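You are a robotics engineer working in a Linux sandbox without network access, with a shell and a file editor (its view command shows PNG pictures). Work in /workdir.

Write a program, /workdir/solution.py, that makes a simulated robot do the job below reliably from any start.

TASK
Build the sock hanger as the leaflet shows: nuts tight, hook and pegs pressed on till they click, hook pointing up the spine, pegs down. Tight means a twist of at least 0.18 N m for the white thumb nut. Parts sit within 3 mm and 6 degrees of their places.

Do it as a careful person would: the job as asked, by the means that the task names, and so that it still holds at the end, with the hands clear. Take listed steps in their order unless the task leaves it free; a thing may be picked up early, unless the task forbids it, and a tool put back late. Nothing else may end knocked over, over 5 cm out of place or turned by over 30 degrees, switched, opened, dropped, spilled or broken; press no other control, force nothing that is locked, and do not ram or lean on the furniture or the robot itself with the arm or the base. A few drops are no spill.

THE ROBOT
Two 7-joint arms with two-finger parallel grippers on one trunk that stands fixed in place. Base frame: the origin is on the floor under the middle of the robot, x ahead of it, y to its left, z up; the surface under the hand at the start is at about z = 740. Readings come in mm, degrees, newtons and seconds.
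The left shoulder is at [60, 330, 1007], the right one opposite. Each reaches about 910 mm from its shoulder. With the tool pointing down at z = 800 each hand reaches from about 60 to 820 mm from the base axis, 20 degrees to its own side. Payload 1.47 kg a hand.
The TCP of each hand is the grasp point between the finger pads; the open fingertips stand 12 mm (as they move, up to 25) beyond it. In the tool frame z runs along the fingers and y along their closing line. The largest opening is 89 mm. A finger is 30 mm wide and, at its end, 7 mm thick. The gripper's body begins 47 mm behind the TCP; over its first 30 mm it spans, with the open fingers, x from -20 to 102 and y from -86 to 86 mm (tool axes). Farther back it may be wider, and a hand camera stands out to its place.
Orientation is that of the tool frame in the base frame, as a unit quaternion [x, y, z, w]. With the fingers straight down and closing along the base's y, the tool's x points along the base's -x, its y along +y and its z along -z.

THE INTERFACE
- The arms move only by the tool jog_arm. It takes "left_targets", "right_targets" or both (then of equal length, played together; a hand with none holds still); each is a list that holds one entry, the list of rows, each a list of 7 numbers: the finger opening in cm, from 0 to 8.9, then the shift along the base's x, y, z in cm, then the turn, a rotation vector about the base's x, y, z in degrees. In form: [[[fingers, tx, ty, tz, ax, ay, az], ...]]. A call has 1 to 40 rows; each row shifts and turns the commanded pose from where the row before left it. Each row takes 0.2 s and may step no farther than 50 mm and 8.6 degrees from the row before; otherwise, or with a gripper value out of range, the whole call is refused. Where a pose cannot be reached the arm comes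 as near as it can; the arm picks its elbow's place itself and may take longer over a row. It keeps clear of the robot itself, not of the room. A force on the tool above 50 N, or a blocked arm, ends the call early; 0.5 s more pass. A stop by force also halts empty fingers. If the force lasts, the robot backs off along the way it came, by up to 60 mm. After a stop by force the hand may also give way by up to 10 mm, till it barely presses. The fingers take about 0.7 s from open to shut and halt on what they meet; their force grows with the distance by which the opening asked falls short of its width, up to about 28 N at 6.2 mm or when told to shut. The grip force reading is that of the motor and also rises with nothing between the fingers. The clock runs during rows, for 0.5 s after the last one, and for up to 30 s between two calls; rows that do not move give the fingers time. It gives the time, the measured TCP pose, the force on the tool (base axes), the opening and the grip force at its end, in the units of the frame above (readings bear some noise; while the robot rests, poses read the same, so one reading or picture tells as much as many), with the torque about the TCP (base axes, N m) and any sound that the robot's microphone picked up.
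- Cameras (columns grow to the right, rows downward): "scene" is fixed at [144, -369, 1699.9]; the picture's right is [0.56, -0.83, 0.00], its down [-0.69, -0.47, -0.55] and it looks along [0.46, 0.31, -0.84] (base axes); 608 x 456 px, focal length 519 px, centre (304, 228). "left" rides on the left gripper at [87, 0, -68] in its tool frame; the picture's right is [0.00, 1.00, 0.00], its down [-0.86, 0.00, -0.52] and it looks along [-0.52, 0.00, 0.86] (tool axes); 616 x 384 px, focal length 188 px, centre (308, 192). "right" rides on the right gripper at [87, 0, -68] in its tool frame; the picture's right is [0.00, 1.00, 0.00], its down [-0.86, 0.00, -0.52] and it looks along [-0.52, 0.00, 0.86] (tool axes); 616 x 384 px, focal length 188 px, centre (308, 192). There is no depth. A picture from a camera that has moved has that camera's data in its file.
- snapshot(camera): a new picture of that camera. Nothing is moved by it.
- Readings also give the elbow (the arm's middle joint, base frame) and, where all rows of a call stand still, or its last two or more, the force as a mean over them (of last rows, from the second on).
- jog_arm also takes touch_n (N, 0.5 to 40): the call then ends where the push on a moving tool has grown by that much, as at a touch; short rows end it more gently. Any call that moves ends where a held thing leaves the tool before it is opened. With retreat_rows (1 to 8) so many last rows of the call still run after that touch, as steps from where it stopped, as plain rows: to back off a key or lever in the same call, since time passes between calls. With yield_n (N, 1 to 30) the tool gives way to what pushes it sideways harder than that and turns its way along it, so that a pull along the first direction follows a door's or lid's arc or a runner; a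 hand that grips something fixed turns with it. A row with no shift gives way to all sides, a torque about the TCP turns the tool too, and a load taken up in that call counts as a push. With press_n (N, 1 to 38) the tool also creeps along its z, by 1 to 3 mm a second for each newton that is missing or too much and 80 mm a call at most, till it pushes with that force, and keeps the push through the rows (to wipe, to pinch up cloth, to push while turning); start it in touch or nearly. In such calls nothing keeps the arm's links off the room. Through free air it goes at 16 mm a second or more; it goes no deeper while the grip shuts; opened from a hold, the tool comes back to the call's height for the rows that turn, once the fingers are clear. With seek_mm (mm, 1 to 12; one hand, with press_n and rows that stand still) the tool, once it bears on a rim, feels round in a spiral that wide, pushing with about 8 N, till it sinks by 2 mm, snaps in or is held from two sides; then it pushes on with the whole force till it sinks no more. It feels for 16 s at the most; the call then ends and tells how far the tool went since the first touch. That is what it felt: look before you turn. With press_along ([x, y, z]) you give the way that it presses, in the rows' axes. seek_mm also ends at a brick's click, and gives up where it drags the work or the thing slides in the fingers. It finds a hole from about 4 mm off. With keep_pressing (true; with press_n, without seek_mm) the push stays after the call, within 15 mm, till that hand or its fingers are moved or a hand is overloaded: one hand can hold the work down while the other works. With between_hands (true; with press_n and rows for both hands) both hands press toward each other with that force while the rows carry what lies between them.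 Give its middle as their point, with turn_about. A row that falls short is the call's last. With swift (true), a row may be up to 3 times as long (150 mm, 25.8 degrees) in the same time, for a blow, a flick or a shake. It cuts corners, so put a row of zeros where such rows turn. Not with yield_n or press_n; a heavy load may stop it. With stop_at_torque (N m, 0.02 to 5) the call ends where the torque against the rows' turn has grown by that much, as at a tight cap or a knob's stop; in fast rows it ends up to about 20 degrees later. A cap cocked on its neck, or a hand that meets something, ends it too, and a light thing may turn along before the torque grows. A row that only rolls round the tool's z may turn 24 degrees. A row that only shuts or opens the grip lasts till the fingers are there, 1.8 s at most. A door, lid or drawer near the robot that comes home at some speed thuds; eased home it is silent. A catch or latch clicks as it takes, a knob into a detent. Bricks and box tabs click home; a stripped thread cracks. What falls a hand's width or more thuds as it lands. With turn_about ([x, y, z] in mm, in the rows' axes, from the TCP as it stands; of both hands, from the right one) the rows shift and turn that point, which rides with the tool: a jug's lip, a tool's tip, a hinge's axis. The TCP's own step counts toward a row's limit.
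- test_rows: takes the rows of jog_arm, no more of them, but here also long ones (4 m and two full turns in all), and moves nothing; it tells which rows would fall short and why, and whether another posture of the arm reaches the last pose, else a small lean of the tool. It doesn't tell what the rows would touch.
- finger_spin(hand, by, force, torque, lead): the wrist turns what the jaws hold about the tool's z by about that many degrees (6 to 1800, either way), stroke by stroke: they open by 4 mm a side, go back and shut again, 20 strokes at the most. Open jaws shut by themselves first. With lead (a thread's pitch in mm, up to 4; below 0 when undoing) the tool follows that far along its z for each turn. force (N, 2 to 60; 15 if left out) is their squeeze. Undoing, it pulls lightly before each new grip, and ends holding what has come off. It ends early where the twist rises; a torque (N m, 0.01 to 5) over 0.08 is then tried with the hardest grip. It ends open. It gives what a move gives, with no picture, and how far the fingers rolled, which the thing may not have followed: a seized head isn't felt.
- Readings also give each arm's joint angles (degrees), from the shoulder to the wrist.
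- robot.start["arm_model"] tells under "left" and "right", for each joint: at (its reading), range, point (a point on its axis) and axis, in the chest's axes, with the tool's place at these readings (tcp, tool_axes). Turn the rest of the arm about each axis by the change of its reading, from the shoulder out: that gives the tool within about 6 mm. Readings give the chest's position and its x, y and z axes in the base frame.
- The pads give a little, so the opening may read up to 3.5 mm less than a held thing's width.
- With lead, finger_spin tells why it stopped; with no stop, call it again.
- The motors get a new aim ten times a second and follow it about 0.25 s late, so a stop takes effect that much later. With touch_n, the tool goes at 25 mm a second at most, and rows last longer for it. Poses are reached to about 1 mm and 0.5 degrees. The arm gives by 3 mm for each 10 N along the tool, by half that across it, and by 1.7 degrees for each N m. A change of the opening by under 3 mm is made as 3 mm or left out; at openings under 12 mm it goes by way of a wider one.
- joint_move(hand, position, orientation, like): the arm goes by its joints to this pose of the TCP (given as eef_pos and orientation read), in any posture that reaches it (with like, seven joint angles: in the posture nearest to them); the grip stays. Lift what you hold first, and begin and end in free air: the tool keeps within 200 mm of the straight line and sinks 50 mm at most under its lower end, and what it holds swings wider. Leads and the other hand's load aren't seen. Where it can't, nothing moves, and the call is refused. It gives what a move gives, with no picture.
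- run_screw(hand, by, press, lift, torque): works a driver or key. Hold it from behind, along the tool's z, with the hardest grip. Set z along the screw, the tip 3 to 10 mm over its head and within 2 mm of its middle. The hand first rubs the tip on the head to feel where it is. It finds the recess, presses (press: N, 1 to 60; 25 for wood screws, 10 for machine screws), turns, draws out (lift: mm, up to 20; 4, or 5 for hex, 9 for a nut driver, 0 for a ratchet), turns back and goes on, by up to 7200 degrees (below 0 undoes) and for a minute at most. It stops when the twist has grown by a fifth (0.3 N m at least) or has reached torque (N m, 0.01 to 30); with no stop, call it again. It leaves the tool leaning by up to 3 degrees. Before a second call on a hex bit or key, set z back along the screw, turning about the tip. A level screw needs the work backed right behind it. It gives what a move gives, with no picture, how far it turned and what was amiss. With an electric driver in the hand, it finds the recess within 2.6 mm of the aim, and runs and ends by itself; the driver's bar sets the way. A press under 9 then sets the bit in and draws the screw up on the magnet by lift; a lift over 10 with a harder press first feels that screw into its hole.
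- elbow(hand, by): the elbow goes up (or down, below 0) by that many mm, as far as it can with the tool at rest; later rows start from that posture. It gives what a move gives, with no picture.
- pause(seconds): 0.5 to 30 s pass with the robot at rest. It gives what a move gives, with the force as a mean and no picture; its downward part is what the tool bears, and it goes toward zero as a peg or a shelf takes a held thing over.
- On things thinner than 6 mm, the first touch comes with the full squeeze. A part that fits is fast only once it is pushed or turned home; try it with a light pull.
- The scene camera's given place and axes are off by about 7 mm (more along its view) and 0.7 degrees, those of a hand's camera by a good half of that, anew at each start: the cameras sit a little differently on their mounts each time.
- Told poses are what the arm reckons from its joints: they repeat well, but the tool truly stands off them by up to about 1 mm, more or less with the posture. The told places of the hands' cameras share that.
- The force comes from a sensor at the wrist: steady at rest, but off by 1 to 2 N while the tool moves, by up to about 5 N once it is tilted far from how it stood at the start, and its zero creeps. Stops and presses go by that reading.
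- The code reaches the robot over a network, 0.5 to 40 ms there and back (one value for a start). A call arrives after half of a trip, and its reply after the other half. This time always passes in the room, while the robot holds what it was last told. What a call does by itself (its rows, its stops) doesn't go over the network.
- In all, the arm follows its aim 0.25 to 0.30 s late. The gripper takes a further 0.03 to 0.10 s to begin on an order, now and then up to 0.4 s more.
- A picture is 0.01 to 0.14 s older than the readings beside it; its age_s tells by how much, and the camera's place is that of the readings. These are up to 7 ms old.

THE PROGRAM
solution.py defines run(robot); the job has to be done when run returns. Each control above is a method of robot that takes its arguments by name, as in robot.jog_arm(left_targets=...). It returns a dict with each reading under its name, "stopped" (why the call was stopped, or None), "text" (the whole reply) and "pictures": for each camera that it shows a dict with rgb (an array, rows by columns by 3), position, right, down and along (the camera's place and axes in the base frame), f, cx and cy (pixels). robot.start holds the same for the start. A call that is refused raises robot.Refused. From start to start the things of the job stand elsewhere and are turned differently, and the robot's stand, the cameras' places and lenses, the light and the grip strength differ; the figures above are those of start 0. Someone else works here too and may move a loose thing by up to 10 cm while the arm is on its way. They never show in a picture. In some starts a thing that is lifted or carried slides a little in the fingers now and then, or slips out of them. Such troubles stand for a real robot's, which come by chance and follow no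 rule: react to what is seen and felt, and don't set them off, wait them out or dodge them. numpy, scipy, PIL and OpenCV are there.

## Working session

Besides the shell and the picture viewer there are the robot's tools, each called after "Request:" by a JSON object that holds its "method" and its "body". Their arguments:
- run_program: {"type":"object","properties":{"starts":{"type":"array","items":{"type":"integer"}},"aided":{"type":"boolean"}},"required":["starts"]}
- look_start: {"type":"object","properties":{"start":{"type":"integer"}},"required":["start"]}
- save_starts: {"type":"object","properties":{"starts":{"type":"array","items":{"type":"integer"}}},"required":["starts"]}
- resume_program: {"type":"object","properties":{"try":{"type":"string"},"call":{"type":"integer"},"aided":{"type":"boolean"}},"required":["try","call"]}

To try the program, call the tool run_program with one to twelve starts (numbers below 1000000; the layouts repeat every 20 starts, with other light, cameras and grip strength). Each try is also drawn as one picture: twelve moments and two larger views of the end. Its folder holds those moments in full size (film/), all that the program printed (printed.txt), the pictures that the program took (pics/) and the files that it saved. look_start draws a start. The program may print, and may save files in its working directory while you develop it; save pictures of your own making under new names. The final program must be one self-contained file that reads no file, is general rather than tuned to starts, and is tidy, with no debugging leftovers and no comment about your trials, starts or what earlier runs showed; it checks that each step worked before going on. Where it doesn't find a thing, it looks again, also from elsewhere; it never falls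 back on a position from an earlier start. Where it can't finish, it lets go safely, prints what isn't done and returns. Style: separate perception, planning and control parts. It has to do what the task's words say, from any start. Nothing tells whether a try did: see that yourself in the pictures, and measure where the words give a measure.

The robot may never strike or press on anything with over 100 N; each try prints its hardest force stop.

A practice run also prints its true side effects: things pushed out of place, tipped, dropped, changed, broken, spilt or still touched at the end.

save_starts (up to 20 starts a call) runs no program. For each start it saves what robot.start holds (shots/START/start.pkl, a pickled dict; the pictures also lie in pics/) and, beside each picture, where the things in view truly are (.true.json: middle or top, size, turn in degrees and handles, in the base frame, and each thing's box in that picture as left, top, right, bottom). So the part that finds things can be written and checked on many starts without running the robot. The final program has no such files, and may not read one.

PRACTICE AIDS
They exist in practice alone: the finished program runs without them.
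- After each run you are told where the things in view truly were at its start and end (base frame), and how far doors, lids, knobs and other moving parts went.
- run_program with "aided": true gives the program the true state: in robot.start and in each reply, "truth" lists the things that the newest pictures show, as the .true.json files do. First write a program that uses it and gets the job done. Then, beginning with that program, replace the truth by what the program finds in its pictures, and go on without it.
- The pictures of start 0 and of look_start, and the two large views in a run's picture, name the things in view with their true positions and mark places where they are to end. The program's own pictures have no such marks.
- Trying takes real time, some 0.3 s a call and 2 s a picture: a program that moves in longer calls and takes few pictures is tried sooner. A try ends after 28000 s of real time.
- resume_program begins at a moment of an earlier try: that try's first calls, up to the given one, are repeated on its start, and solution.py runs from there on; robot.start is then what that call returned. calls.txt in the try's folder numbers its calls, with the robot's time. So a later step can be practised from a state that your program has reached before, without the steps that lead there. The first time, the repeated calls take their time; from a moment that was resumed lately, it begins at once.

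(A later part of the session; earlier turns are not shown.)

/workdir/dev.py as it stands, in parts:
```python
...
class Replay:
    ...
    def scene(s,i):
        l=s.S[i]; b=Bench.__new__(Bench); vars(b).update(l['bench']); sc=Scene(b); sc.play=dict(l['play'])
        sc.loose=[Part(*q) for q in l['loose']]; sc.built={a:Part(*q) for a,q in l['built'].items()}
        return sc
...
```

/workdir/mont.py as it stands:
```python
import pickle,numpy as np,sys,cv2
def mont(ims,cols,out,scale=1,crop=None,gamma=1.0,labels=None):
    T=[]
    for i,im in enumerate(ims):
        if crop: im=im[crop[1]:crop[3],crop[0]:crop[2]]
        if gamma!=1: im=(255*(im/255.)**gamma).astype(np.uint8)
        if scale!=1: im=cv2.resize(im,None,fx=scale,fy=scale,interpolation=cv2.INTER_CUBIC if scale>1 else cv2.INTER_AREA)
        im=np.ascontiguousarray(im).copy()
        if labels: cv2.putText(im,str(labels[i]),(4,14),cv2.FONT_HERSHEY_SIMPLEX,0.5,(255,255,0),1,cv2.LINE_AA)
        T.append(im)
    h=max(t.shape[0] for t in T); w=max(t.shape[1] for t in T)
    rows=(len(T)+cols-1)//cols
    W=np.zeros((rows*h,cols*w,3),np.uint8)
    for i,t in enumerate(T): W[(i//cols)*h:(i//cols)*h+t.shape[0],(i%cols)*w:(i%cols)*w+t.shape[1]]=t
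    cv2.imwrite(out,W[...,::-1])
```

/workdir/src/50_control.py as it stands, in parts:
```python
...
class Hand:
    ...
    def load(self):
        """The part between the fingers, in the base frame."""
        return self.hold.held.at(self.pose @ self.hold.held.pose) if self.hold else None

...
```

```bash
cd /workdir; cat runs/016_start4/printed.txt | head -20; ls runs/016_start4; sed -n 1,200p runs/016_start4/trace.txt | cut -c1-220 | tail -60; tail -15 runs/016_start4/calls.txt | cut -c1-300
```

```text
bench: the right hand was stopped in row 2 (right hand): the arm was blocked; the commanded pose is now the measured one
bench: the right hand was stopped in row 2 (right hand): the arm was blocked; the commanded pose is now the measured one
bench: the right hand was stopped in row 3 (right hand): the arm was blocked; the commanded pose is now the measured one
bench: the right hand was stopped in row 2 (right hand): the arm was blocked; the commanded pose is now the measured one
bench: the right hand was stopped in row 2 (right hand): the arm was blocked; the commanded pose is now the measured one
bench: the right hand was stopped in row 3 (right hand): the arm was blocked; the commanded pose is now the measured one
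Not done: spine, short bar, long bar, nut of the long bar, nut of the short bar, hook, peg 1 of the short bar, peg 2 of the short bar, peg 3 of the short bar, peg 4 of the short bar, peg 1 of the long bar, peg 2 of the long bar, peg 3 of the long bar, peg 4 of the long bar, peg 5 of the long bar, peg 6 of the long bar
t 129.9 cpu 26
calls.txt
film
film.png
pics
printed.txt
shots.pkl
solution.py
trace.txt
   66.0   #35 jog_arm right 15  [739.4,-259.8,830.6] F [-0.2,-0.1,0.5] w 0.0  stopped in row 2 (right hand): the arm was blocked; the commanded pose is now the measured one  
   66.0 ! prepare the right hand was stopped in row 2 (right hand): the arm was blocked; the commanded pose is now the measured one
   66.0 > prepare ()
   66.9   #36 jog_arm right 15  [716.6,-251.2,836.2] F [0.2,0.2,0.5] w 0.0  stopped in row 3 (right hand): the arm was blocked; the commanded pose is now the measured one  
   66.9 ! prepare the right hand was stopped in row 3 (right hand): the arm was blocked; the commanded pose is now the measured one
   66.9 > prepare ()
   70.3   #37 jog_arm right 14  [330.0,-331.3,998.4] F [0.1,-0.1,0.5] w 0.0    
   71.6   #38 elbow right 0 {'by': 100} [330.8,-331.2,998.8] F [-0.1,0.1,0.3] w 0.0    
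   73.2   #39 jog_arm left 5  [420.2,330.0,991.3] F [0.4,-0.3,0.1] w 0.0    
   73.2   #40 picture 12 left
   75.0   #41 jog_arm left 6  [419.6,119.5,991.5] F [0.3,-0.5,-0.1] w 0.0    
   75.0   #42 picture 13 left
   76.8   #43 jog_arm left 6  [608.7,120.9,987.6] F [0.2,-0.4,0.3] w 0.0    
   76.8   #44 picture 14 left
   78.6   #45 jog_arm left 6  [608.3,329.7,987.3] F [0.1,-0.4,-0.3] w 0.0    
   78.6   #46 picture 15 left
   80.8   #47 jog_arm left 8  [330.1,329.3,1000.0] F [0.2,-0.3,-0.2] w 0.0    
   81.9   #48 elbow left 0 {'by': 100} [330.1,330.0,1000.3] F [0.2,-0.1,0.5] w 0.0    
   83.5   #49 jog_arm right 5  [419.7,-329.6,990.9] F [0.0,0.1,0.4] w 0.0    
   83.5   #50 picture 16 right
   85.3   #51 jog_arm right 6  [419.5,-120.3,991.8] F [0.3,-0.7,0.2] w 0.0    
   85.3   #52 picture 17 right
   87.1   #53 jog_arm right 6  [609.1,-120.4,987.2] F [-0.3,0.0,0.3] w 0.0    
   87.1   #54 picture 18 right
   88.9   #55 jog_arm right 6  [608.5,-329.4,988.5] F [0.0,0.5,0.2] w 0.0    
   88.9   #56 picture 19 right
   88.9   scene  +<long [604,427,757] y1 t0> err[-8.8,-5.4,-0.0,0.3]tt0 +<short [515,516,757] y11 t0> err[-6.7,-7.5,-0.0,0.5]tt0 +<spine [590,293,763] y-27 t0> err[-7.1,-3.5,0.5,0.8]tt0
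   88.9   scene  +<peg [714,-77,756] y-8 t0> err[-8.9,1.4,-0.0,-0.2]tt0 +<peg [638,-19,756] y-69 t0> err[-6.8,0.3,-0.0,-0.0]tt0 +<peg [561,-131,756] y-11 t0> err[-5.1,2.3,-0.0,0.5]tt0 +<peg [500,-30,756] y-82 t0> err[-4.
   88.9   scene  +<peg [800,-121,746] y80 t0> err[-2.1,-2.5,-4.0,1.9]tt7 +<peg [722,-189,756] y-89 t0> err[-4.4,3.1,-0.0,0.2]tt0 +<hook [739,259,758] y-119 t0> err[-6.7,-7.2,-0.1,1.3]tt0 +<nut [724,144,759] y-2 t0> err[-
   88.9   scene  +<peg [724,-288,746] y107 t0> err[-1.9,-0.4,0.0,-0.4]tt0 +<peg [632,-208,756] y12 t0> err[-2.4,1.3,0.0,-0.0]tt0 +<peg [535,-238,746] y-5 t0> err[-0.8,1.5,-8.0,-2.7]tt16
   88.9   > probe_board ( right)
   96.5     #57 jog_arm right 10  [508.9,-104.9,799.0] F [-0.1,0.2,0.2] w 0.0    
   97.5     #58 elbow right 0 {'by': 100} [509.2,-105.1,799.2] F [0.2,-0.4,0.4] w 0.0    
  101.7       #59 jog_arm right 34 {'touch_n': 3} [509.5,-105.0,774.2] F [0.3,-0.3,0.4] w 0.0  stopped in row 19 (right hand): the force on the tool changed by as much as was asked; the commanded pose now   
  101.7     = feel_toward (right [510.0,-105.0,749.6]f27p0) -> 24.65 
  102.9     #60 jog_arm right 3  [509.9,-105.1,820.5] F [0.3,-0.1,-0.1] w 0.0    
  102.9   < probe_board  -> 749.65 
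  102.9   scene  +<long [604,427,757] y1 t0> err[-8.5,-5.3,-0.4,0.3]tt0 +<short [515,517,757] y11 t0> err[-6.6,-7.3,-0.4,0.5]tt0 +<spine [590,292,763] y-27 t0> err[-6.9,-3.5,0.1,0.8]tt0
  102.9   scene  +<peg [714,-77,755] y-8 t0> err[-8.7,1.2,-0.4,-0.2]tt0 +<peg [638,-19,755] y-69 t0> err[-6.6,0.2,-0.4,-0.0]tt0 +<peg [561,-131,755] y-11 t0> err[-5.0,2.0,-0.4,0.5]tt0 +<peg [500,-30,755] y-82 t0> err[-4.
  102.9   scene  +<peg [800,-122,745] y80 t0> err[-2.0,-2.7,-4.4,1.8]tt7 +<peg [723,-189,755] y-89 t0> err[-4.3,2.8,-0.4,0.2]tt0 +<hook [739,259,758] y-119 t0> err[-6.6,-7.1,-0.5,1.3]tt0 +<nut [724,144,758] y178 t0> err[
  102.9   scene  +<peg [724,-288,745] y107 t0> err[-1.6,-0.4,-0.4,-0.4]tt0 +<peg [632,-208,755] y12 t0> err[-1.9,1.5,-0.4,0.3]tt0 +<peg [535,-238,745] y-5 t0> err[-0.7,1.6,-8.4,-2.6]tt16
  102.9   > calibrate_camera ( right)
  111.6     #61 jog_arm right 17  [714.9,-121.5,831.3] F [0.0,-0.3,0.4] w 0.0    
  111.6     #62 picture 20 right
  115.2     #63 jog_arm right 15  [654.3,-207.7,832.4] F [-0.1,-0.1,0.5] w 0.0    
  115.2     #64 picture 21 right
  116.8     #65 jog_arm right 5  [727.4,-192.7,832.3] F [-0.1,-0.1,0.0] w 0.0    
  116.8     #66 picture 22 right
  120.4     #67 jog_arm right 15  [745.2,-262.6,832.1] F [-0.1,0.3,-0.3] w 0.0    
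  120.4     #68 picture 23 right
  120.4     = calibrate ((   ) (<long [608,425,757] y1 t0> <short [515,517,757] y11 t0> <spine [590,292,763] y-27 t0> <peg [720,-78,755] y-9 t0> <peg [643,-19,755] y-68 t0> <peg [564,-133,755] y-12 t0> <peg [502,-30,755]
  120.4   < calibrate_camera  -> (   ) 
  120.4   > calibrate_camera ( left)
  123.0     #69 jog_arm right 17  [737.1,-261.4,833.9] F [0.4,-0.7,0.8] w 0.0  stopped in row 2 (right hand): the arm was blocked; the commanded pose is now the measured one  
  123.0   ! calibrate_camera the right hand was stopped in row 2 (right hand): the arm was blocked; the commanded pose is now the measured one
  123.0 ! prepare the right hand was stopped in row 2 (right hand): the arm was blocked; the commanded pose is now the measured one
  123.8 #70 jog_arm right 17  [730.0,-258.5,833.8] F [0.0,-0.3,-0.2] w 0.0  stopped in row 2 (right hand): the arm was blocked; the commanded pose is now the measured one  
  124.8 #71 jog_arm right 16  [711.2,-258.5,838.8] F [-0.6,0.0,-0.8] w 0.0  stopped in row 3 (right hand): the arm was blocked; the commanded pose is now the measured one  
  128.6 #72 jog_arm right 16  [330.4,-328.7,1000.3] F [0.4,-0.4,0.2] w 0.0    
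  129.9 #73 elbow right 0 {'by': 100} [330.5,-329.8,1000.6] F [0.2,0.2,0.3] w 0.0    
59 101.7 s jog_arm
60 102.9 s jog_arm
61 111.6 s jog_arm
62 111.6 s snapshot
63 115.2 s jog_arm
64 115.2 s snapshot
65 116.8 s jog_arm
66 116.8 s snapshot
67 120.4 s jog_arm
68 120.4 s snapshot
69 123.0 s jog_arm
70 123.8 s jog_arm
71 124.8 s jog_arm
72 128.6 s jog_arm
73 129.9 s elbow
```

```bash
cd /workdir; cat dev.py; cat summ.py; grep -h "misfit hook\|misfit (hook" runs/016_*/trace.txt | cut -c1-200; python3 -c "
import pickle
s=pickle.load(open('shots/4/start.pkl','rb'))
print(s.keys())
import pprint; pprint.pprint(s['arm_model'])
print(s['text'][:1500])
"
```

```text
"""development helpers: loads the sources and replays logged pictures"""
import glob,pickle,time
for f in sorted(glob.glob('/workdir/src/*.py')): exec(compile(open(f).read(),f,'exec'))
from mont import mont
np.set_printoptions(suppress=True,precision=2,linewidth=200)
NAME={'white hanger spine':'spine','long teal bar':'long','short teal bar':'short','pink hanger peg':'peg','white hanger hook':'hook','white thumb nut':'nut'}
CENTRE=dict(spine=(0,0,13.5),long=(0,-6,7),short=(0,-6,7),peg=(0,-25.7,6),hook=(0,33,8),nut=(0,0,9))
def boxes_of(tool,opening):
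    return [apply(tool,np.array(list(product(*b.T)))) for b in gripper_boxes(opening)]
def pic(l,mount=np.zeros(6)):
    return Picture(l,mount).behind(boxes_of(l['tool'],l['opening'])[:8])
def overlay(parts,p,rgb,size=300,pad=12):
    ms=[m for q in parts if (m:=p.matches(q,1.5))]
    if not ms: return np.zeros((10,10,3),np.uint8)
    uv=np.vstack([m.pixels for m in ms])
    x0,y0=np.maximum(uv.min(0)-pad,0).astype(int); x1,y1=(uv.max(0)+pad).astype(int)
    im=(255*(rgb[y0:y1,x0:x1]/255.)**.65).astype(np.uint8); s=size/max(im.shape[:2])
    im=cv2.resize(im,None,fx=s,fy=s,interpolation=cv2.INTER_CUBIC)
    for m in ms:
        for q,o,w in zip(m.pixels,m.offset,m.strength):
            cv2.circle(im,tuple((((q-(x0,y0)+.5)*s-.5)*8).round().astype(int)),7,(0,255,0) if w>.2 and abs(o)<.8 else (255,0,0),-1,cv2.LINE_AA,3)
    return im
def draw_bench(b,parts=(),s=.4):
    im=np.full((int(1000*s),int(1800*s),3),255,np.uint8)
    X,Y=np.meshgrid(1120-np.arange(im.shape[0])/s,900-np.arange(im.shape[1])/s,indexing='ij'); P=np.dstack([X,Y,0*X+b.table_z])
    im[outside(b.table,P)<0]=(220,190,130); im[outside(b.board,P)<0]=(60,60,70)
    for pl in b.standing: im[outside(pl,P)<0]//=np.array([1,2,2],np.uint8)
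    for q in parts:
        for body in q.bodies: fill(im,np.c_[(900-body[:,1])*s,(1120-body[:,0])*s],dict(pink=(255,60,160),teal=(0,200,180),white=(255,255,255))[q.shape.colour])
    return im
def truths(L):
    T={}
    for l in L:
        for t in l['truth'] or []:
            if t['name'] in NAME: T[t['name'],tuple(np.round(np.array(t['centre'])/6))]=t
    return list(T.values())
def err(q,T):
    c=apply(q.pose,CENTRE[q.kind]); t=min((t for t in T if NAME[t['name']]==q.kind),key=lambda t:gap(t['centre'],c))
    return np.r_[c-t['centre'],0 if q.kind=='nut' else wrapped(yaw_of(q.pose)-t['yaw']),tilt_of(q.pose),t['tilt']]
class Replay:
    def __init__(s,d):
        s.d=d if d.startswith('runs') else sorted(glob.glob(f'runs/*{d}'))[-1]; s.S=pickle.load(open(s.d+'/shots.pkl','rb'))
        s.F=[f for f in sorted(glob.glob(s.d+'/pics/*.png')) if '/000_' not in f]
        assert len(s.F)==len(s.S),(len(s.F),len(s.S))
    def rgb(s,i): return cv2.imread(s.F[i])[...,::-1]
    def pic(s,i,mount=None):
        l=s.S[i]
        if mount is None: mount=next(x['mount'] for x in s.S[::-1] if x['hand']==l['hand'])
        return Picture(dict(l['shot'],rgb=s.rgb(i)),mount).behind(boxes_of(l['tool'],l['opening'])[:8])
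    def scene(s,i):
        l=s.S[i]; b=Bench.__new__(Bench); vars(b).update(l['bench']); sc=Scene(b); sc.play=dict(l['play'])
        sc.loose=[Part(*q) for q in l['loose']]; sc.built={a:Part(*q) for a,q in l['built'].items()}
        return sc
    def held(s,i):
        l=s.S[i]; return l['held'] and Part(l['held'][0],l['tool']@l['held'][1])
    def truth(s,i): return [t for t in s.S[i]['truth'] if t['name'] in NAME]
import sys,re
def summ(d):
    L=open(d+'/trace.txt').read().split('\n'); cur=None; out=[]; inclick=False; lastF=0
    for l in L:
        t=l[:7].strip(); s=l[8:].strip()
        if s.startswith('> build'):
            if cur: out.append(cur)
            cur=f"{float(t):.0f} {s[10:-1].replace(' of the ',' ').replace(' bar','')}:"
        if cur is None: continue
        if m:=re.match(r'> grasp \((\w)\w+ <hold \w+ (g\d+) .*f(-?\d+)p(-?\d+) .* (\w+)>',s): cur+=f" {m[1].upper()}{m[2]}"+(f"p{m[4]}" if m[4]!='0' else '')+('~' if m[5]=='relay' else '')
        elif m:=re.match(r'= find_attitude.*t(\d+)>.*merit(.*)',s): cur+=f" att{m[1]}/{m[2]}"
        elif m:=re.match(r'= refit_held.* d(\[.*?\]) tilt(\S+) agr(\S+)',s): cur+=f" d{m[1]}t{m[2]}a{m[3][1:]}"
        elif 'seek_mm' in s: cur+=' SEEK'
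        elif m:=re.match(r'= misfit.*-> \((.*)\)',s): cur+=f" mf({m[1]})"
        elif 'CLICK' in s: cur+=' click@'+re.search(r'F \[.*?,.*?,(.*?)\]',s)[1]
        elif 'finger_spin' in s: cur+=' spin'+s.split()[-1]
        elif s.startswith('! build'): cur+=' !!'+s[8:70]
        elif s.startswith('> search_for'): cur+=' SEARCH'
        elif m:=re.match(r'scene.* frame(\[.*?\])',s):
            v=eval(m[1])
            if max(map(abs,v))>2: cur+=' fr'+m[1]
    if cur: out.append(cur)
    return out
if __name__=='__main__':
    for d in sys.argv[1:]: print(d); print('\n'.join(summ(d)))
dict_keys(['stopped', 'text', 't', 'left_eef_pos', 'left_orientation', 'left_ft_force', 'left_torque', 'left_gripper_width', 'left_grasp_force', 'left_joint angles', 'left_elbow', 'right_eef_pos', 'right_orientation', 'right_ft_force', 'right_torque', 'right_gripper_width', 'right_grasp_force', 'right_joint angles', 'right_elbow', 'chest position', 'chest axes', 'pictures', 'arm_model'])
{'left': {'at': [58.66, -31.65, -21.94, 122.32, -11.34, 87.52, -139.78],
          'axis': [[0.0, 0.0, -1.0],
                   [0.8541, 0.5201, 0.0],
                   [0.2729, -0.4481, -0.8513],
                   [0.6268, 0.7541, -0.196],
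                   [-0.7627, 0.6453, 0.044],
                   [0.646, 0.7634, 0.0005],
                   [0.0003, -0.0008, 1.0]],
          'point': [[60.0, 330.0, 0.0],
                    [60.0, 330.0, 0.0],
                    [-20.0, 461.3, 249.4],
                    [18.4, 436.1, 275.0],
                    [291.9, 224.5, 335.9],
                    [291.9, 224.5, 335.9],
                    [349.9, 175.5, 238.8]],
          'range': [[-175.0, 175.0],
                    [-116.0, 118.0],
                    [-175.0, 175.0],
                    [-3.0, 181.0],
                    [-175.0, 175.0],
                    [-95.0, 178.0],
                    [-175.0, 175.0]],
          'slides': [False, False, False, False, False, False, False],
          'tcp': [349.9, 175.6, 89.0],
          'tool_axes': [[-1.0, 0.0003, 0.0003],
                        [0.0003, 1.0, 0.0008],
                        [-0.0003, 0.0008, -1.0]]},
 'right': {'at': [27.48, -0.2, 5.52, 112.53, 0.01, 67.65, -147.01],
           'axis': [[0.0, 0.0, 1.0],
                    [-0.4615, 0.8871, 0.0],
                    [-0.0031, -0.0016, 1.0],
                    [-0.5447, 0.8386, -0.0003],
                    [0.7758, 0.5038, -0.3799],
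                    [-0.5447, 0.8386, -0.0002],
                    [0.0004, -0.0001, -1.0]],
           'point': [[60.0, -330.0, 0.0],
                     [60.0, -330.0, 0.0],
                     [59.1, -330.5, 293.0],
                     [103.1, -301.9, 293.2],
                     [393.5, -113.3, 234.7],
                     [393.5, -113.3, 234.7],
                     [457.3, -71.9, 137.8]],
           'range': [[-175.0, 175.0],
                     [-116.0, 118.0],
                     [-175.0, 175.0],
                     [-3.0, 181.0],
                     [-175.0, 175.0],
                     [-95.0, 178.0],
                     [-175.0, 175.0]],
           'slides': [False, False, False, False, False, False, False],
           'tcp': [457.3, -71.9, -12.0],
           'tool_axes': [[-1.0, -0.0002, -0.0004],
                         [-0.0002, 1.0, -0.0001],
                         [0.0004, -0.0001, -1.0]]}}
t: 0.0
left_eef_pos: [349.9, 175.5, 1096.1]
left_orientation: [0.0, 1.0, 0.0, 0.0]
left_ft_force: [0.0, 0.0, 0.0]
left_torque: [0.0, 0.0, 0.0]
left_gripper_width: 88.8
left_grasp_force: 0.0
left_joint angles: [58.7, -31.6, -21.9, 122.3, -11.3, 87.5, -139.8]
left_elbow: [18.0, 436.1, 1282.0]
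right_eef_pos: [457.4, -71.9, 995.0]
right_orientation: [0.0, 1.0, 0.0, 0.0]
right_ft_force: [0.0, 0.0, 0.0]
right_torque: [0.0, 0.0, 0.0]
right_gripper_width: 88.8
right_grasp_force: 0.0
right_joint angles: [27.5, -0.2, 5.5, 112.5, 0.0, 67.7, -147.0]
right_elbow: [103.1, -301.9, 1300.0]
chest position: [-0.0, -0.0, 1006.8]
chest axes: [[1.0, 0.0, 0.0], [0.0, 1.0, 0.0], [0.0, 0.0, 1.0]]
```

```bash
cd /workdir; ls runs/016_start4/film runs/016_start4/pics | head -60; cat mont.py; ls shots/4 shots/4/pics; python3 -c "
import json,glob
for s in (1,4,9):
    for f in glob.glob(f'shots/{s}/pics/*scene.true.json'):
        T=json.load(open(f))
        T=T if isinstance(T,list) else T.get('things',T)
        for t in T:
            if not any(k in t['name'] for k in ('peg','nut','bar','hook','spine')): print(s,t)
"
```

```text
runs/016_start4/film:
00_0s.png
01_11s.png
02_22s.png
03_27s.png
04_43s.png
05_59s.png
06_70s.png
07_82s.png
08_96s.png
09_102s.png
10_120s.png
11_130s.png

runs/016_start4/pics:
000_left.json
000_left.png
000_right.json
000_right.png
000_scene.json
000_scene.png
007_left.json
007_left.png
009_left.json
009_left.png
012_left.json
012_left.png
014_left.json
014_left.png
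019_right.json
019_right.png
021_right.json
021_right.png
024_right.json
024_right.png
026_right.json
026_right.png
035_right.json
035_right.png
037_right.json
037_right.png
040_right.json
040_right.png
042_right.json
042_right.png
051_left.json
051_left.png
053_left.json
053_left.png
056_left.json
056_left.png
058_left.json
058_left.png
063_right.json
063_right.png
065_right.json
065_right.png
068_right.json
068_right.png
070_right.json
import pickle,numpy as np,sys,cv2
def mont(ims,cols,out,scale=1,crop=None,gamma=1.0,labels=None):
    T=[]
    for i,im in enumerate(ims):
        if crop: im=im[crop[1]:crop[3],crop[0]:crop[2]]
        if gamma!=1: im=(255*(im/255.)**gamma).astype(np.uint8)
        if scale!=1: im=cv2.resize(im,None,fx=scale,fy=scale,interpolation=cv2.INTER_CUBIC if scale>1 else cv2.INTER_AREA)
        im=np.ascontiguousarray(im).copy()
        if labels: cv2.putText(im,str(labels[i]),(4,14),cv2.FONT_HERSHEY_SIMPLEX,0.5,(255,255,0),1,cv2.LINE_AA)
        T.append(im)
    h=max(t.shape[0] for t in T); w=max(t.shape[1] for t in T)
    rows=(len(T)+cols-1)//cols
    W=np.zeros((rows*h,cols*w,3),np.uint8)
    for i,t in enumerate(T): W[(i//cols)*h:(i//cols)*h+t.shape[0],(i%cols)*w:(i%cols)*w+t.shape[1]]=t
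    cv2.imwrite(out,W[...,::-1])
shots/4:
pics
start.pkl

shots/4/pics:
000_left.json
000_left.png
000_left.true.json
000_right.json
000_right.png
000_right.true.json
000_scene.json
000_scene.png
000_scene.true.json
```

```bash
cd /workdir; python3 - <<'E'
from dev import *
ims=[cv2.imread(f)[...,::-1] for f in ['runs/016_start4/film/10_120s.png','runs/016_start4/pics/000_scene.png','runs/016_start1/pics/000_scene.png','runs/016_start9/pics/000_scene.png']]
print([i.shape for i in ims])
mont(ims,2,'v/a.png')
for s in (1,4,9):
    R=Replay(f'016_start{s}'); b=R.scene(len(R.S)-1).bench
    print(s,b.ahead,b.standing[-2:],b.board)
E
head -c 600 shots/4/pics/000_scene.true.json
```

```text
[(400, 640, 3), (456, 608, 3), (456, 608, 3), (456, 608, 3)]
1 -2.504477834008867e-06 [array([[  0.,   1.,  -0., 459.]]), array([[ -0.,  -1.,  -0., 765.]])] [[  -0.   -1.    0. -234.]
 [   1.   -0.    0. -714.]
 [  -1.    0.    0.  414.]
 [   0.    1.    0. -540.]]
4 1.1233038902282715 [array([[ -0.02,   1.  ,  -0.  , 481.61]]), array([[  0.02,  -1.  ,  -0.  , 745.03]])] [[  -1.     -0.02    0.    462.5 ]
 [   0.02   -1.      0.   -243.84]
 [  -0.02    1.      0.   -524.46]
 [   1.      0.02    0.   -764.79]]
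9 0.4547378122806549 [array([[ -0.01,   1.  ,  -0.  , 517.25]]), array([[  0.01,  -1.  ,  -0.  , 713.69]])] [[  -1.     -0.01    0.    457.53]
 [   0.01   -1.      0.   -289.81]
 [  -0.01    1.      0.   -489.91]
 [   1.      0.01    0.   -759.58]]
{"time_s": 0.0, "things": [{"name": "white hanger spine", "centre": [597.0, 296.0, 763.0], "size": [22.0, 156.0, 27.0], "yaw": -28.0, "tilt": 0, "foot_top_z": [750.0, 777.0], "box": [227, 234, 295, 283]}, {"name": "short teal bar", "centre": [522.0, 524.0, 757.0], "size": [228.0, 30.0, 14.0], "yaw": 10.0, "tilt": 0, "foot_top_z": [750.0, 764.0], "box": [177, 355, 301, 403]}, {"name": "long teal bar", "centre": [613.0, 432.0, 757.0], "size": [288.0, 30.0, 14.0], "yaw": 1.0, "tilt": 0, "foot_top_z": [750.0, 764.0], "box": [153, 279, 290, 350]}, {"name": "white thumb nut", "centre": [514.0, 84.0,
```

View /workdir/v/a.png

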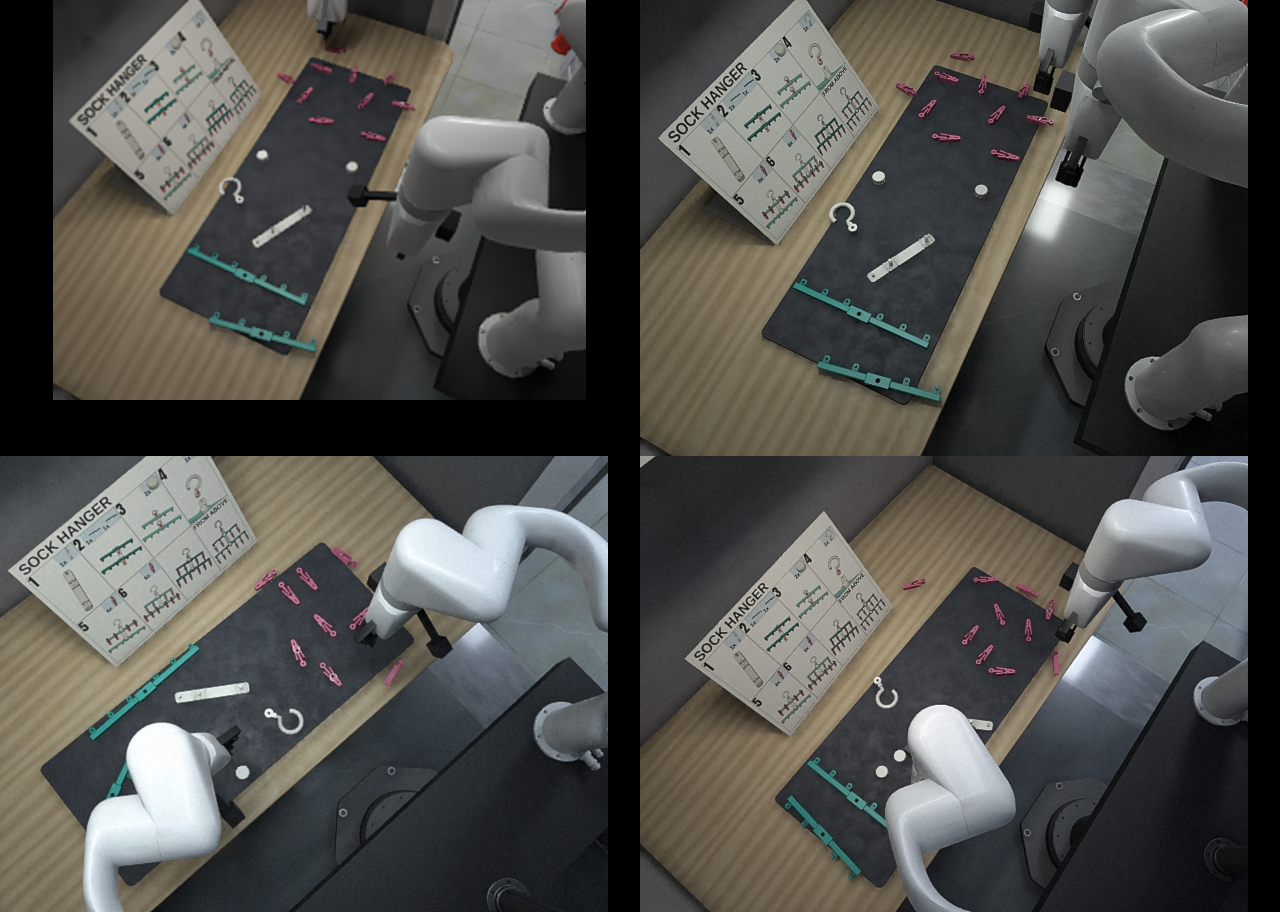

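```bash
cd /workdir; for s in 1 9; do echo == $s; grep -n "blocked" runs/016_start$s/trace.txt | head -1; n=$(grep -n "blocked" runs/016_start$s/trace.txt | head -1 | cut -d: -f1); sed -n "$((n-14)),$((n+16))p" runs/016_start$s/trace.txt | cut -c1-190; done
```

```text
== 1
1142: 1196.9     #519 jog_arm right 20  [632.6,-237.3,820.0] F [-0.4,-0.7,0.1] w 76.8  stopped in row 16 (right hand): the arm was blocked (forearm on something outside); the commanded pose is now   
 1180.0   > take ( <peg [656,-242,746] y98 t0> [483.9,-52.5,750.7,-91.7])
 1183.9     #513 jog_arm right 16  [654.7,-238.7,817.8] F [-0.2,-0.6,0.3] w 77.3    
 1183.9     #514 picture 85 right
 1183.9     > examine ( <peg [656,-242,746] y98 t0> )
 1183.9       > look_at ( [655.79,-241.70,746.35] )
 1188.4         #515 jog_arm right 19  [575.1,-227.1,826.0] F [-0.5,-0.7,0.2] w 0.0    
 1188.4         #516 picture 86 right
 1188.4       < look_at  ->  
 1188.4       > look_at ( [655.79,-241.70,746.35] )
 1191.3         #517 jog_arm right 11  [583.5,-279.2,825.3] F [-0.4,-0.6,0.2] w 0.0    
 1191.3         #518 picture 87 right
 1191.3       < look_at  ->  
 1191.3       = find_attitude ( <peg [655,-242,746] y98 t2> (  )) -> True merit1.61
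 1191.3     < examine  -> None <peg [655,-242,746] y98 t2> err[-0.0,0.0,0.3,0.6]tt0 agr0.55
 1196.9     #519 jog_arm right 20  [632.6,-237.3,820.0] F [-0.4,-0.7,0.1] w 76.8  stopped in row 16 (right hand): the arm was blocked (forearm on something outside); the commanded pose is no
 1196.9   ! take the right hand was stopped in row 16 (right hand): the arm was blocked (forearm on something outside); the commanded pose is now the measured one
 1196.9 ! build the right hand was stopped in row 16 (right hand): the arm was blocked (forearm on something outside); the commanded pose is now the measured one
 1196.9 > recover ()
 1196.9   #520 picture 88 right
 1196.9 < recover  -> None 
 1196.9 > build ( peg 5 of the long bar)
 1196.9   = next_part ( peg 5 of the long bar [556.0,24.0,750.7,-90.0] ) -> (<peg [732,-74,746] y-176 t0> [483.9,-52.5,750.7,-91.7]) 
 1196.9   > take ( <peg [732,-74,746] y-176 t0> [483.9,-52.5,750.7,-91.7])
 1200.5     #521 jog_arm right 13  [732.7,-73.2,812.3] F [-0.4,-0.7,-0.3] w 76.8    
 1200.5     #522 picture 89 right
 1200.5     > examine ( <peg [732,-74,746] y-176 t0> )
 1200.5     < examine  -> None <peg [732,-74,746] y-177 t0> err[0.4,-0.6,0.7,0.4]tt0 agr0.52
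 1200.5     > grasp (right <hold right g1 [732.9,-73.3,766.4]f3p30 c9.4 relay>)
 1201.7       #523 jog_arm right 2  [733.0,-73.7,788.8] F [-0.3,-0.4,-0.2] w 76.8    
 1203.5         #524 jog_arm right 6 {'touch_n': 4} [733.2,-72.4,766.9] F [-0.3,-0.6,0.0] w 76.8    
 1203.5       = feel_toward (right [732.9,-73.3,766.4]f3p30) -> 0.54 
== 9
1170: 1167.2     #525 jog_arm right 25  [564.3,-216.2,823.4] F [-0.5,0.1,-0.3] w 62.4  stopped in row 24 (right hand): the arm was blocked; the commanded pose is now the measured one  
 1156.2     #519 jog_arm right 12  [606.5,-318.4,806.5] F [-0.3,0.1,-0.4] w 78.0    
 1156.2     #520 picture 94 right
 1156.2     > examine ( <peg [605,-310,746] y93 t87> )
 1156.2     < examine  -> None <peg [606,-309,746] y93 t87> err[-1.4,-0.9,-1.9,92.8]tt90 agr0.24
 1156.2     > grasp (right <hold right g1 [606.3,-318.9,761.0]f-87p0 c10.1 relay>)
 1157.2       #521 jog_arm right 2  [605.9,-320.2,783.1] F [-0.8,0.6,0.3] w 78.0    
 1158.9         #522 jog_arm right 6 {'touch_n': 4} [606.7,-318.5,760.5] F [-0.1,0.3,-0.3] w 78.0    
 1158.9       = feel_toward (right [606.3,-318.9,761.0]f-87p0) -> -0.48 
 1160.6       #523 jog_arm right 1  [607.1,-318.4,761.5] F [-0.6,-0.1,2.2] w 64.0    
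 1161.8       #524 jog_arm right 3  [607.0,-317.9,806.8] F [-0.3,0.1,-0.5] w 64.0    
 1161.8     < grasp  -> None 
 1161.8   < take  -> right 
 1161.8   > lay_down ( right [543.12,-94.31,750.15])
 1161.8     = resting_place ( <peg [606,-309,792] y93 t87> <hold right g1 [606.3,-318.9,761.0]f-87p0 c10.1 relay> [612.0,-12.0,750.1,-89.5] [543.12,-94.31,750.15]) -> [565.8,-216.8,774.6]f60
 1167.2     #525 jog_arm right 25  [564.3,-216.2,823.4] F [-0.5,0.1,-0.3] w 62.4  stopped in row 24 (right hand): the arm was blocked; the commanded pose is now the measured one  
 1167.2   ! lay_down the right hand was stopped in row 24 (right hand): the arm was blocked; the commanded pose is now the measured one
 1167.2 ! build the right hand was stopped in row 24 (right hand): the arm was blocked; the commanded pose is now the measured one
 1167.2 > recover ()
 1167.2   > lay_down ( right [568.70,-209.95,808.13])
 1167.2     = resting_place ( <peg [569,-210,808] y-123 t28> <hold right g1 [606.3,-318.9,761.0]f-87p0 c10.1 relay> [612.0,-12.0,750.1,-89.5] [568.70,-209.95,808.13]) -> [564.2,-230.5,774.6]
 1168.9     #526 jog_arm right 5  [564.3,-232.1,820.0] F [-0.6,0.3,-0.2] w 62.4    
 1169.9     #527 elbow right 0 {'by': 100} [564.6,-231.8,820.0] F [-0.7,0.5,-0.4] w 62.4    
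 1169.9     > set_down (right [564.2,-230.5,774.6]f45p60)
 1170.9       #528 jog_arm right 2  [563.5,-229.8,780.7] F [-0.6,-0.1,-0.1] w 62.4    
 1173.2         #529 jog_arm right 7 {'touch_n': 2.5} [565.0,-231.4,773.5] F [-0.5,0.4,0.7] w 62.4  stopped in row 7 (right hand): the force on the tool changed by as much as was asked; the 
 1173.2       = feel_toward (right [564.2,-230.5,771.6]f45p60) -> 1.91 
 1173.2     < set_down  -> -1.09 
 1174.1     #530 jog_arm right 1  [565.0,-231.4,773.5] F [-0.7,0.3,-0.1] w 78.0    
 1175.3     #531 jog_arm right 3  [564.1,-230.7,819.4] F [-0.4,0.2,0.0] w 78.0    
 1175.3   < lay_down  -> None 
 1175.3   #532 picture 95 right
```

```bash
cd /workdir; grep -h "misfit" runs/016_*/trace.txt | grep hook | cut -c1-120; for s in 15; do n=$(grep -n "left the tool\|did not close" runs/016_start$s/trace.txt | head -1 | cut -d: -f1); sed -n "$((n-14)),$((n+75))p" runs/016_start$s/trace.txt | cut -c1-190; done
```

```text
  659.1   = misfit ( hook ) -> (inf inf) 
  713.0   = misfit ( hook ) -> (inf inf) 
  766.9   = misfit ( hook ) -> (inf inf) 
  820.6   = misfit ( hook ) -> (0.20 0.61) 
 1130.2   = misfit ( hook ) -> (0.17 0.23) 
  646.2   = misfit ( hook ) -> (0.46 0.45) 
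  666.3   = misfit ( hook ) -> (0.18 0.10) 
  670.7   = misfit ( hook ) -> (0.90 0.36) 
  631.7   = misfit ( hook ) -> (inf inf) 
  667.4   = misfit ( hook ) -> (inf inf) 
  703.6   = misfit ( hook ) -> (inf inf) 
  739.3   = misfit ( hook ) -> (inf inf) 
  702.4   = misfit ( hook ) -> (1.11 0.43) 
  736.2   = misfit ( hook ) -> (inf inf) 
  797.8   = misfit ( hook ) -> (0.31 0.27) 
  681.6   = misfit ( hook ) -> (inf inf) 
  742.9   = misfit ( hook ) -> (inf inf) 
  779.8   = misfit ( hook ) -> (inf inf) 
  814.5   = misfit ( hook ) -> (inf inf) 
  693.4   = misfit ( hook ) -> (inf inf) 
  754.3   = misfit ( hook ) -> (1.06 1.41) 
  229.8     #127 jog_arm left 6  [554.2,165.4,826.3] F [0.4,0.0,-0.2] w 39.9    
  229.8     #128 picture 33 left
  229.8     > examine ( <nut [555,164,759] y41 t0> )
  229.8     < examine  -> None <nut [555,164,759] y-139 t0> err[0.1,-0.9,0.6,0.0]tt0 agr0.49
  229.8     > grasp (left <hold left g5 [555.1,164.1,780.8]f26p0 c-0.6 fits>)
  232.0       #129 jog_arm left 3  [555.8,163.8,802.2] F [0.4,0.1,0.0] w 39.9    
  233.8         #130 jog_arm left 6 {'touch_n': 4} [554.5,164.9,780.7] F [0.5,0.1,0.0] w 39.9    
  233.8       = feel_toward (left [555.1,164.1,780.8]f26p0) -> -0.06 
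  235.0       #131 jog_arm left 1  [554.6,164.8,780.9] F [0.6,0.0,0.4] w 26.9    
  236.2       #132 jog_arm left 3  [554.8,164.7,827.1] F [0.5,0.2,-0.3] w 26.9    
  236.2     < grasp  -> None 
  236.2   < take  -> left 
  236.2   > put_in ( left nut of the long bar)
  236.2     > line_up ( left nut of the long bar)
  237.5       #133 jog_arm left 11  [524.4,81.0,827.0] F [0.6,0.2,-0.1] w 0.0  stopped in row 5 (left hand): the held thing left the tool; the commanded pose is now the measured one  
  237.5     ! line_up the left hand was stopped in row 5 (left hand): the held thing left the tool; the commanded pose is now the measured one
  237.5   ! put_in the left hand was stopped in row 5 (left hand): the held thing left the tool; the commanded pose is now the measured one
  237.5 ! build the left hand was stopped in row 5 (left hand): the held thing left the tool; the commanded pose is now the measured one
  237.5 > recover ()
  237.5   #134 picture 34 left
  237.5   scene  frame[-0.3,-0.2,-0.1] err[-0.3,-1.5,1.1,0.3]tt0 play[0.0,-0.4]
  237.5 < recover  -> None 
  237.5 > build ( nut of the long bar)
  237.5   = next_part ( nut of the long bar [556.0,0.0,750.6,-90.0] ) -> (<nut [639,237,759] y-0 t0> [494.7,-1.8,764.6,-89.7]) 
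  237.5   > take ( <nut [639,237,759] y-0 t0> [494.7,-1.8,764.6,-89.7])
  242.0     #135 jog_arm left 15  [639.0,237.0,826.5] F [0.5,0.1,0.0] w 39.9    
  242.0     #136 picture 35 left
  242.0     > examine ( <nut [639,237,759] y-0 t0> )
  242.0     < examine  -> None <nut [640,238,759] y-6 t0> err[0.6,-1.3,0.6,0.0]tt0 agr0.57
  242.0     > grasp (left <hold left g1 [639.6,237.7,780.8]f99p0 c-0.6 fits>)
  243.7       #137 jog_arm left 3  [639.9,238.0,802.7] F [0.3,-0.1,0.0] w 39.9    
  245.4         #138 jog_arm left 6 {'touch_n': 4} [639.4,237.4,781.3] F [0.3,0.1,0.0] w 39.9    
  245.4       = feel_toward (left [639.6,237.7,780.8]f99p0) -> 0.54 
  246.4       #139 jog_arm left 1  [639.4,237.4,781.2] F [0.4,0.1,0.2] w 27.6    
  247.6       #140 jog_arm left 3  [639.5,238.2,826.9] F [0.6,0.1,-0.2] w 27.6    
  247.6     < grasp  -> None 
  247.6   < take  -> left 
  247.6   > put_in ( left nut of the long bar)
  247.6     > line_up ( left nut of the long bar)
  252.2       #141 jog_arm left 20  [495.0,-2.6,822.0] F [0.4,0.0,-0.1] w 27.6    
  252.2       #142 picture 36 left
  252.2       scene  frame[0.0,0.4,-0.1] err[-0.3,-1.1,1.1,0.2]tt0 play[0.1,-0.3]
  252.2       = locate_seat ( nut of the long bar ) -> [494.8,-1.5,764.6,-89.8] 
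  252.2     < line_up  -> [494.5,-1.3,795.3]f-37p0 
  252.2     > slip_on (left [494.5,-1.3,795.3]f-37p0 (13 7.20))
  253.9       #143 jog_arm left 2  [494.6,-0.8,811.3] F [0.1,0.1,0.2] w 27.6    
  255.3         #144 jog_arm left 8 {'touch_n': 2.5} [494.4,-0.5,807.3] F [0.4,0.2,0.0] w 27.6  stopped in row 4 (left hand): the force on the tool changed by as much as was asked; the comma
  255.3       = feel_toward (left [494.5,-1.3,799.5]f-37p0) -> 7.80 
  272.5       #145 jog_arm left 5 {'press_n': 5, 'seek_mm': 4} [492.4,1.1,802.3] F [-2.2,-1.2,6.1] w 27.6    
  272.5     < slip_on  -> True 
  273.9     #146 jog_arm left 1  [492.6,1.4,802.3] F [0.3,0.0,-0.1] w 39.9    
  274.9     #147 jog_arm left 2  [492.6,3.7,823.0] F [0.2,0.2,-0.2] w 39.9    
  275.8     #148 jog_arm left 2  [492.4,0.7,826.3] F [0.2,0.0,0.1] w 39.9    
  275.8   < put_in  -> None 
  275.8   #149 picture 37 left
  275.8   scene  frame[-1.6,0.7,0.7] err[-0.9,-1.4,1.1,-0.1]tt0 play[-0.1,-0.2]
  275.8   > tighten ( nut of the long bar)
  277.7     #150 jog_arm left 2  [492.9,-1.6,835.2] F [0.4,0.0,-0.4] w 42.7    
  281.3     #151 jog_arm right 15  [494.4,-136.0,837.5] F [-0.1,-0.2,0.0] w 0.0    
  281.3     > hold_down (right [494.8,-136.1,791.0]f-89p-25)
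  282.3       #152 jog_arm right 2  [494.8,-135.6,796.9] F [-0.2,-0.5,0.1] w 0.0    
  283.8       #153 jog_arm right 5 {'press_n': 10, 'press_along': [0, 0, -1], 'keep_pressing': True} [495.8,-136.2,790.7] F [-3.0,-1.1,11.1] w 0.0    
  283.8     < hold_down  -> None 
  283.8     #154 picture 38 left
  283.8     = locate_seat ( nut of the long bar ) -> [493.2,-0.9,764.6,-88.7] 
  285.5     #155 jog_arm left 2  [493.2,-0.5,818.5] F [0.5,0.0,0.1] w 42.7    
  287.1       #156 jog_arm left 5 {'touch_n': 4} [493.2,-1.1,800.0] F [0.2,0.0,0.1] w 42.7    
  287.1     = feel_toward (left [493.2,-0.9,800.2]f-37p0) -> -0.22 
  287.1     > screw_down (left)
  350.1       #157 finger_spin left 0 {'by': 1080, 'force': 15, 'torque': 0.25, 'lead': 1.25} [493.6,0.1,797.4] F [0.4,-0.2,-0.3] w 42.0    1080.0
  411.3       #158 finger_spin left 0 {'by': 1080, 'force': 15, 'torque': 0.25, 'lead': 1.25} [492.8,0.1,794.8] F [0.5,0.0,-0.4] w 41.6    910.0
  435.1       #159 finger_spin left 0 {'by': 1080, 'force': 15, 'torque': 0.25, 'lead': 1.25} [493.2,0.5,794.8] F [0.4,-0.1,-0.6] w 42.0  the twist at the wrist rose to the torque asked for 
  435.1     < screw_down  -> 2122.00 
  436.3     #160 jog_arm left 3  [493.4,0.5,841.1] F [0.5,-0.1,-0.6] w 42.0    
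  437.4     #161 jog_arm right 3  [494.5,-135.8,831.8] F [0.0,0.2,-0.2] w 0.0    
  438.4     #162 jog_arm right 2  [497.2,-136.2,836.9] F [-0.3,0.1,0.1] w 0.0    
  442.0     #163 jog_arm right 15  [329.7,-329.4,999.7] F [-0.2,0.3,0.0] w 0.0    
  442.9     #164 elbow right 0 {'by': 100} [329.8,-329.3,999.7] F [-0.3,0.2,-0.1] w 0.0    
  442.9     #165 picture 39 left
  442.9     scene  frame[2.4,0.0,-0.5] err[-0.1,0.2,0.1,1.7]tt0 play[-1.9,-0.3]
  442.9   < tighten  -> None 
  442.9 < build  -> None 
  442.9 > build ( nut of the short bar)
  442.9   > search_for ( nut)
  449.6     #166 jog_arm left 25  [420.4,330.5,992.4] F [0.3,-0.3,-0.7] w 0.0    
  450.7     #167 elbow left 0 {'by': 100} [420.3,330.5,992.1] F [0.5,-0.3,-0.4] w 0.0    
  450.7     #168 picture 40 left
  453.3     #169 jog_arm left 8  [419.9,119.5,992.1] F [0.3,-0.2,-0.8] w 0.0    
  454.6     #170 elbow left 0 {'by': 100} [420.0,119.7,991.9] F [0.6,0.0,-0.5] w 0.0    
  454.6     #171 picture 41 left
```

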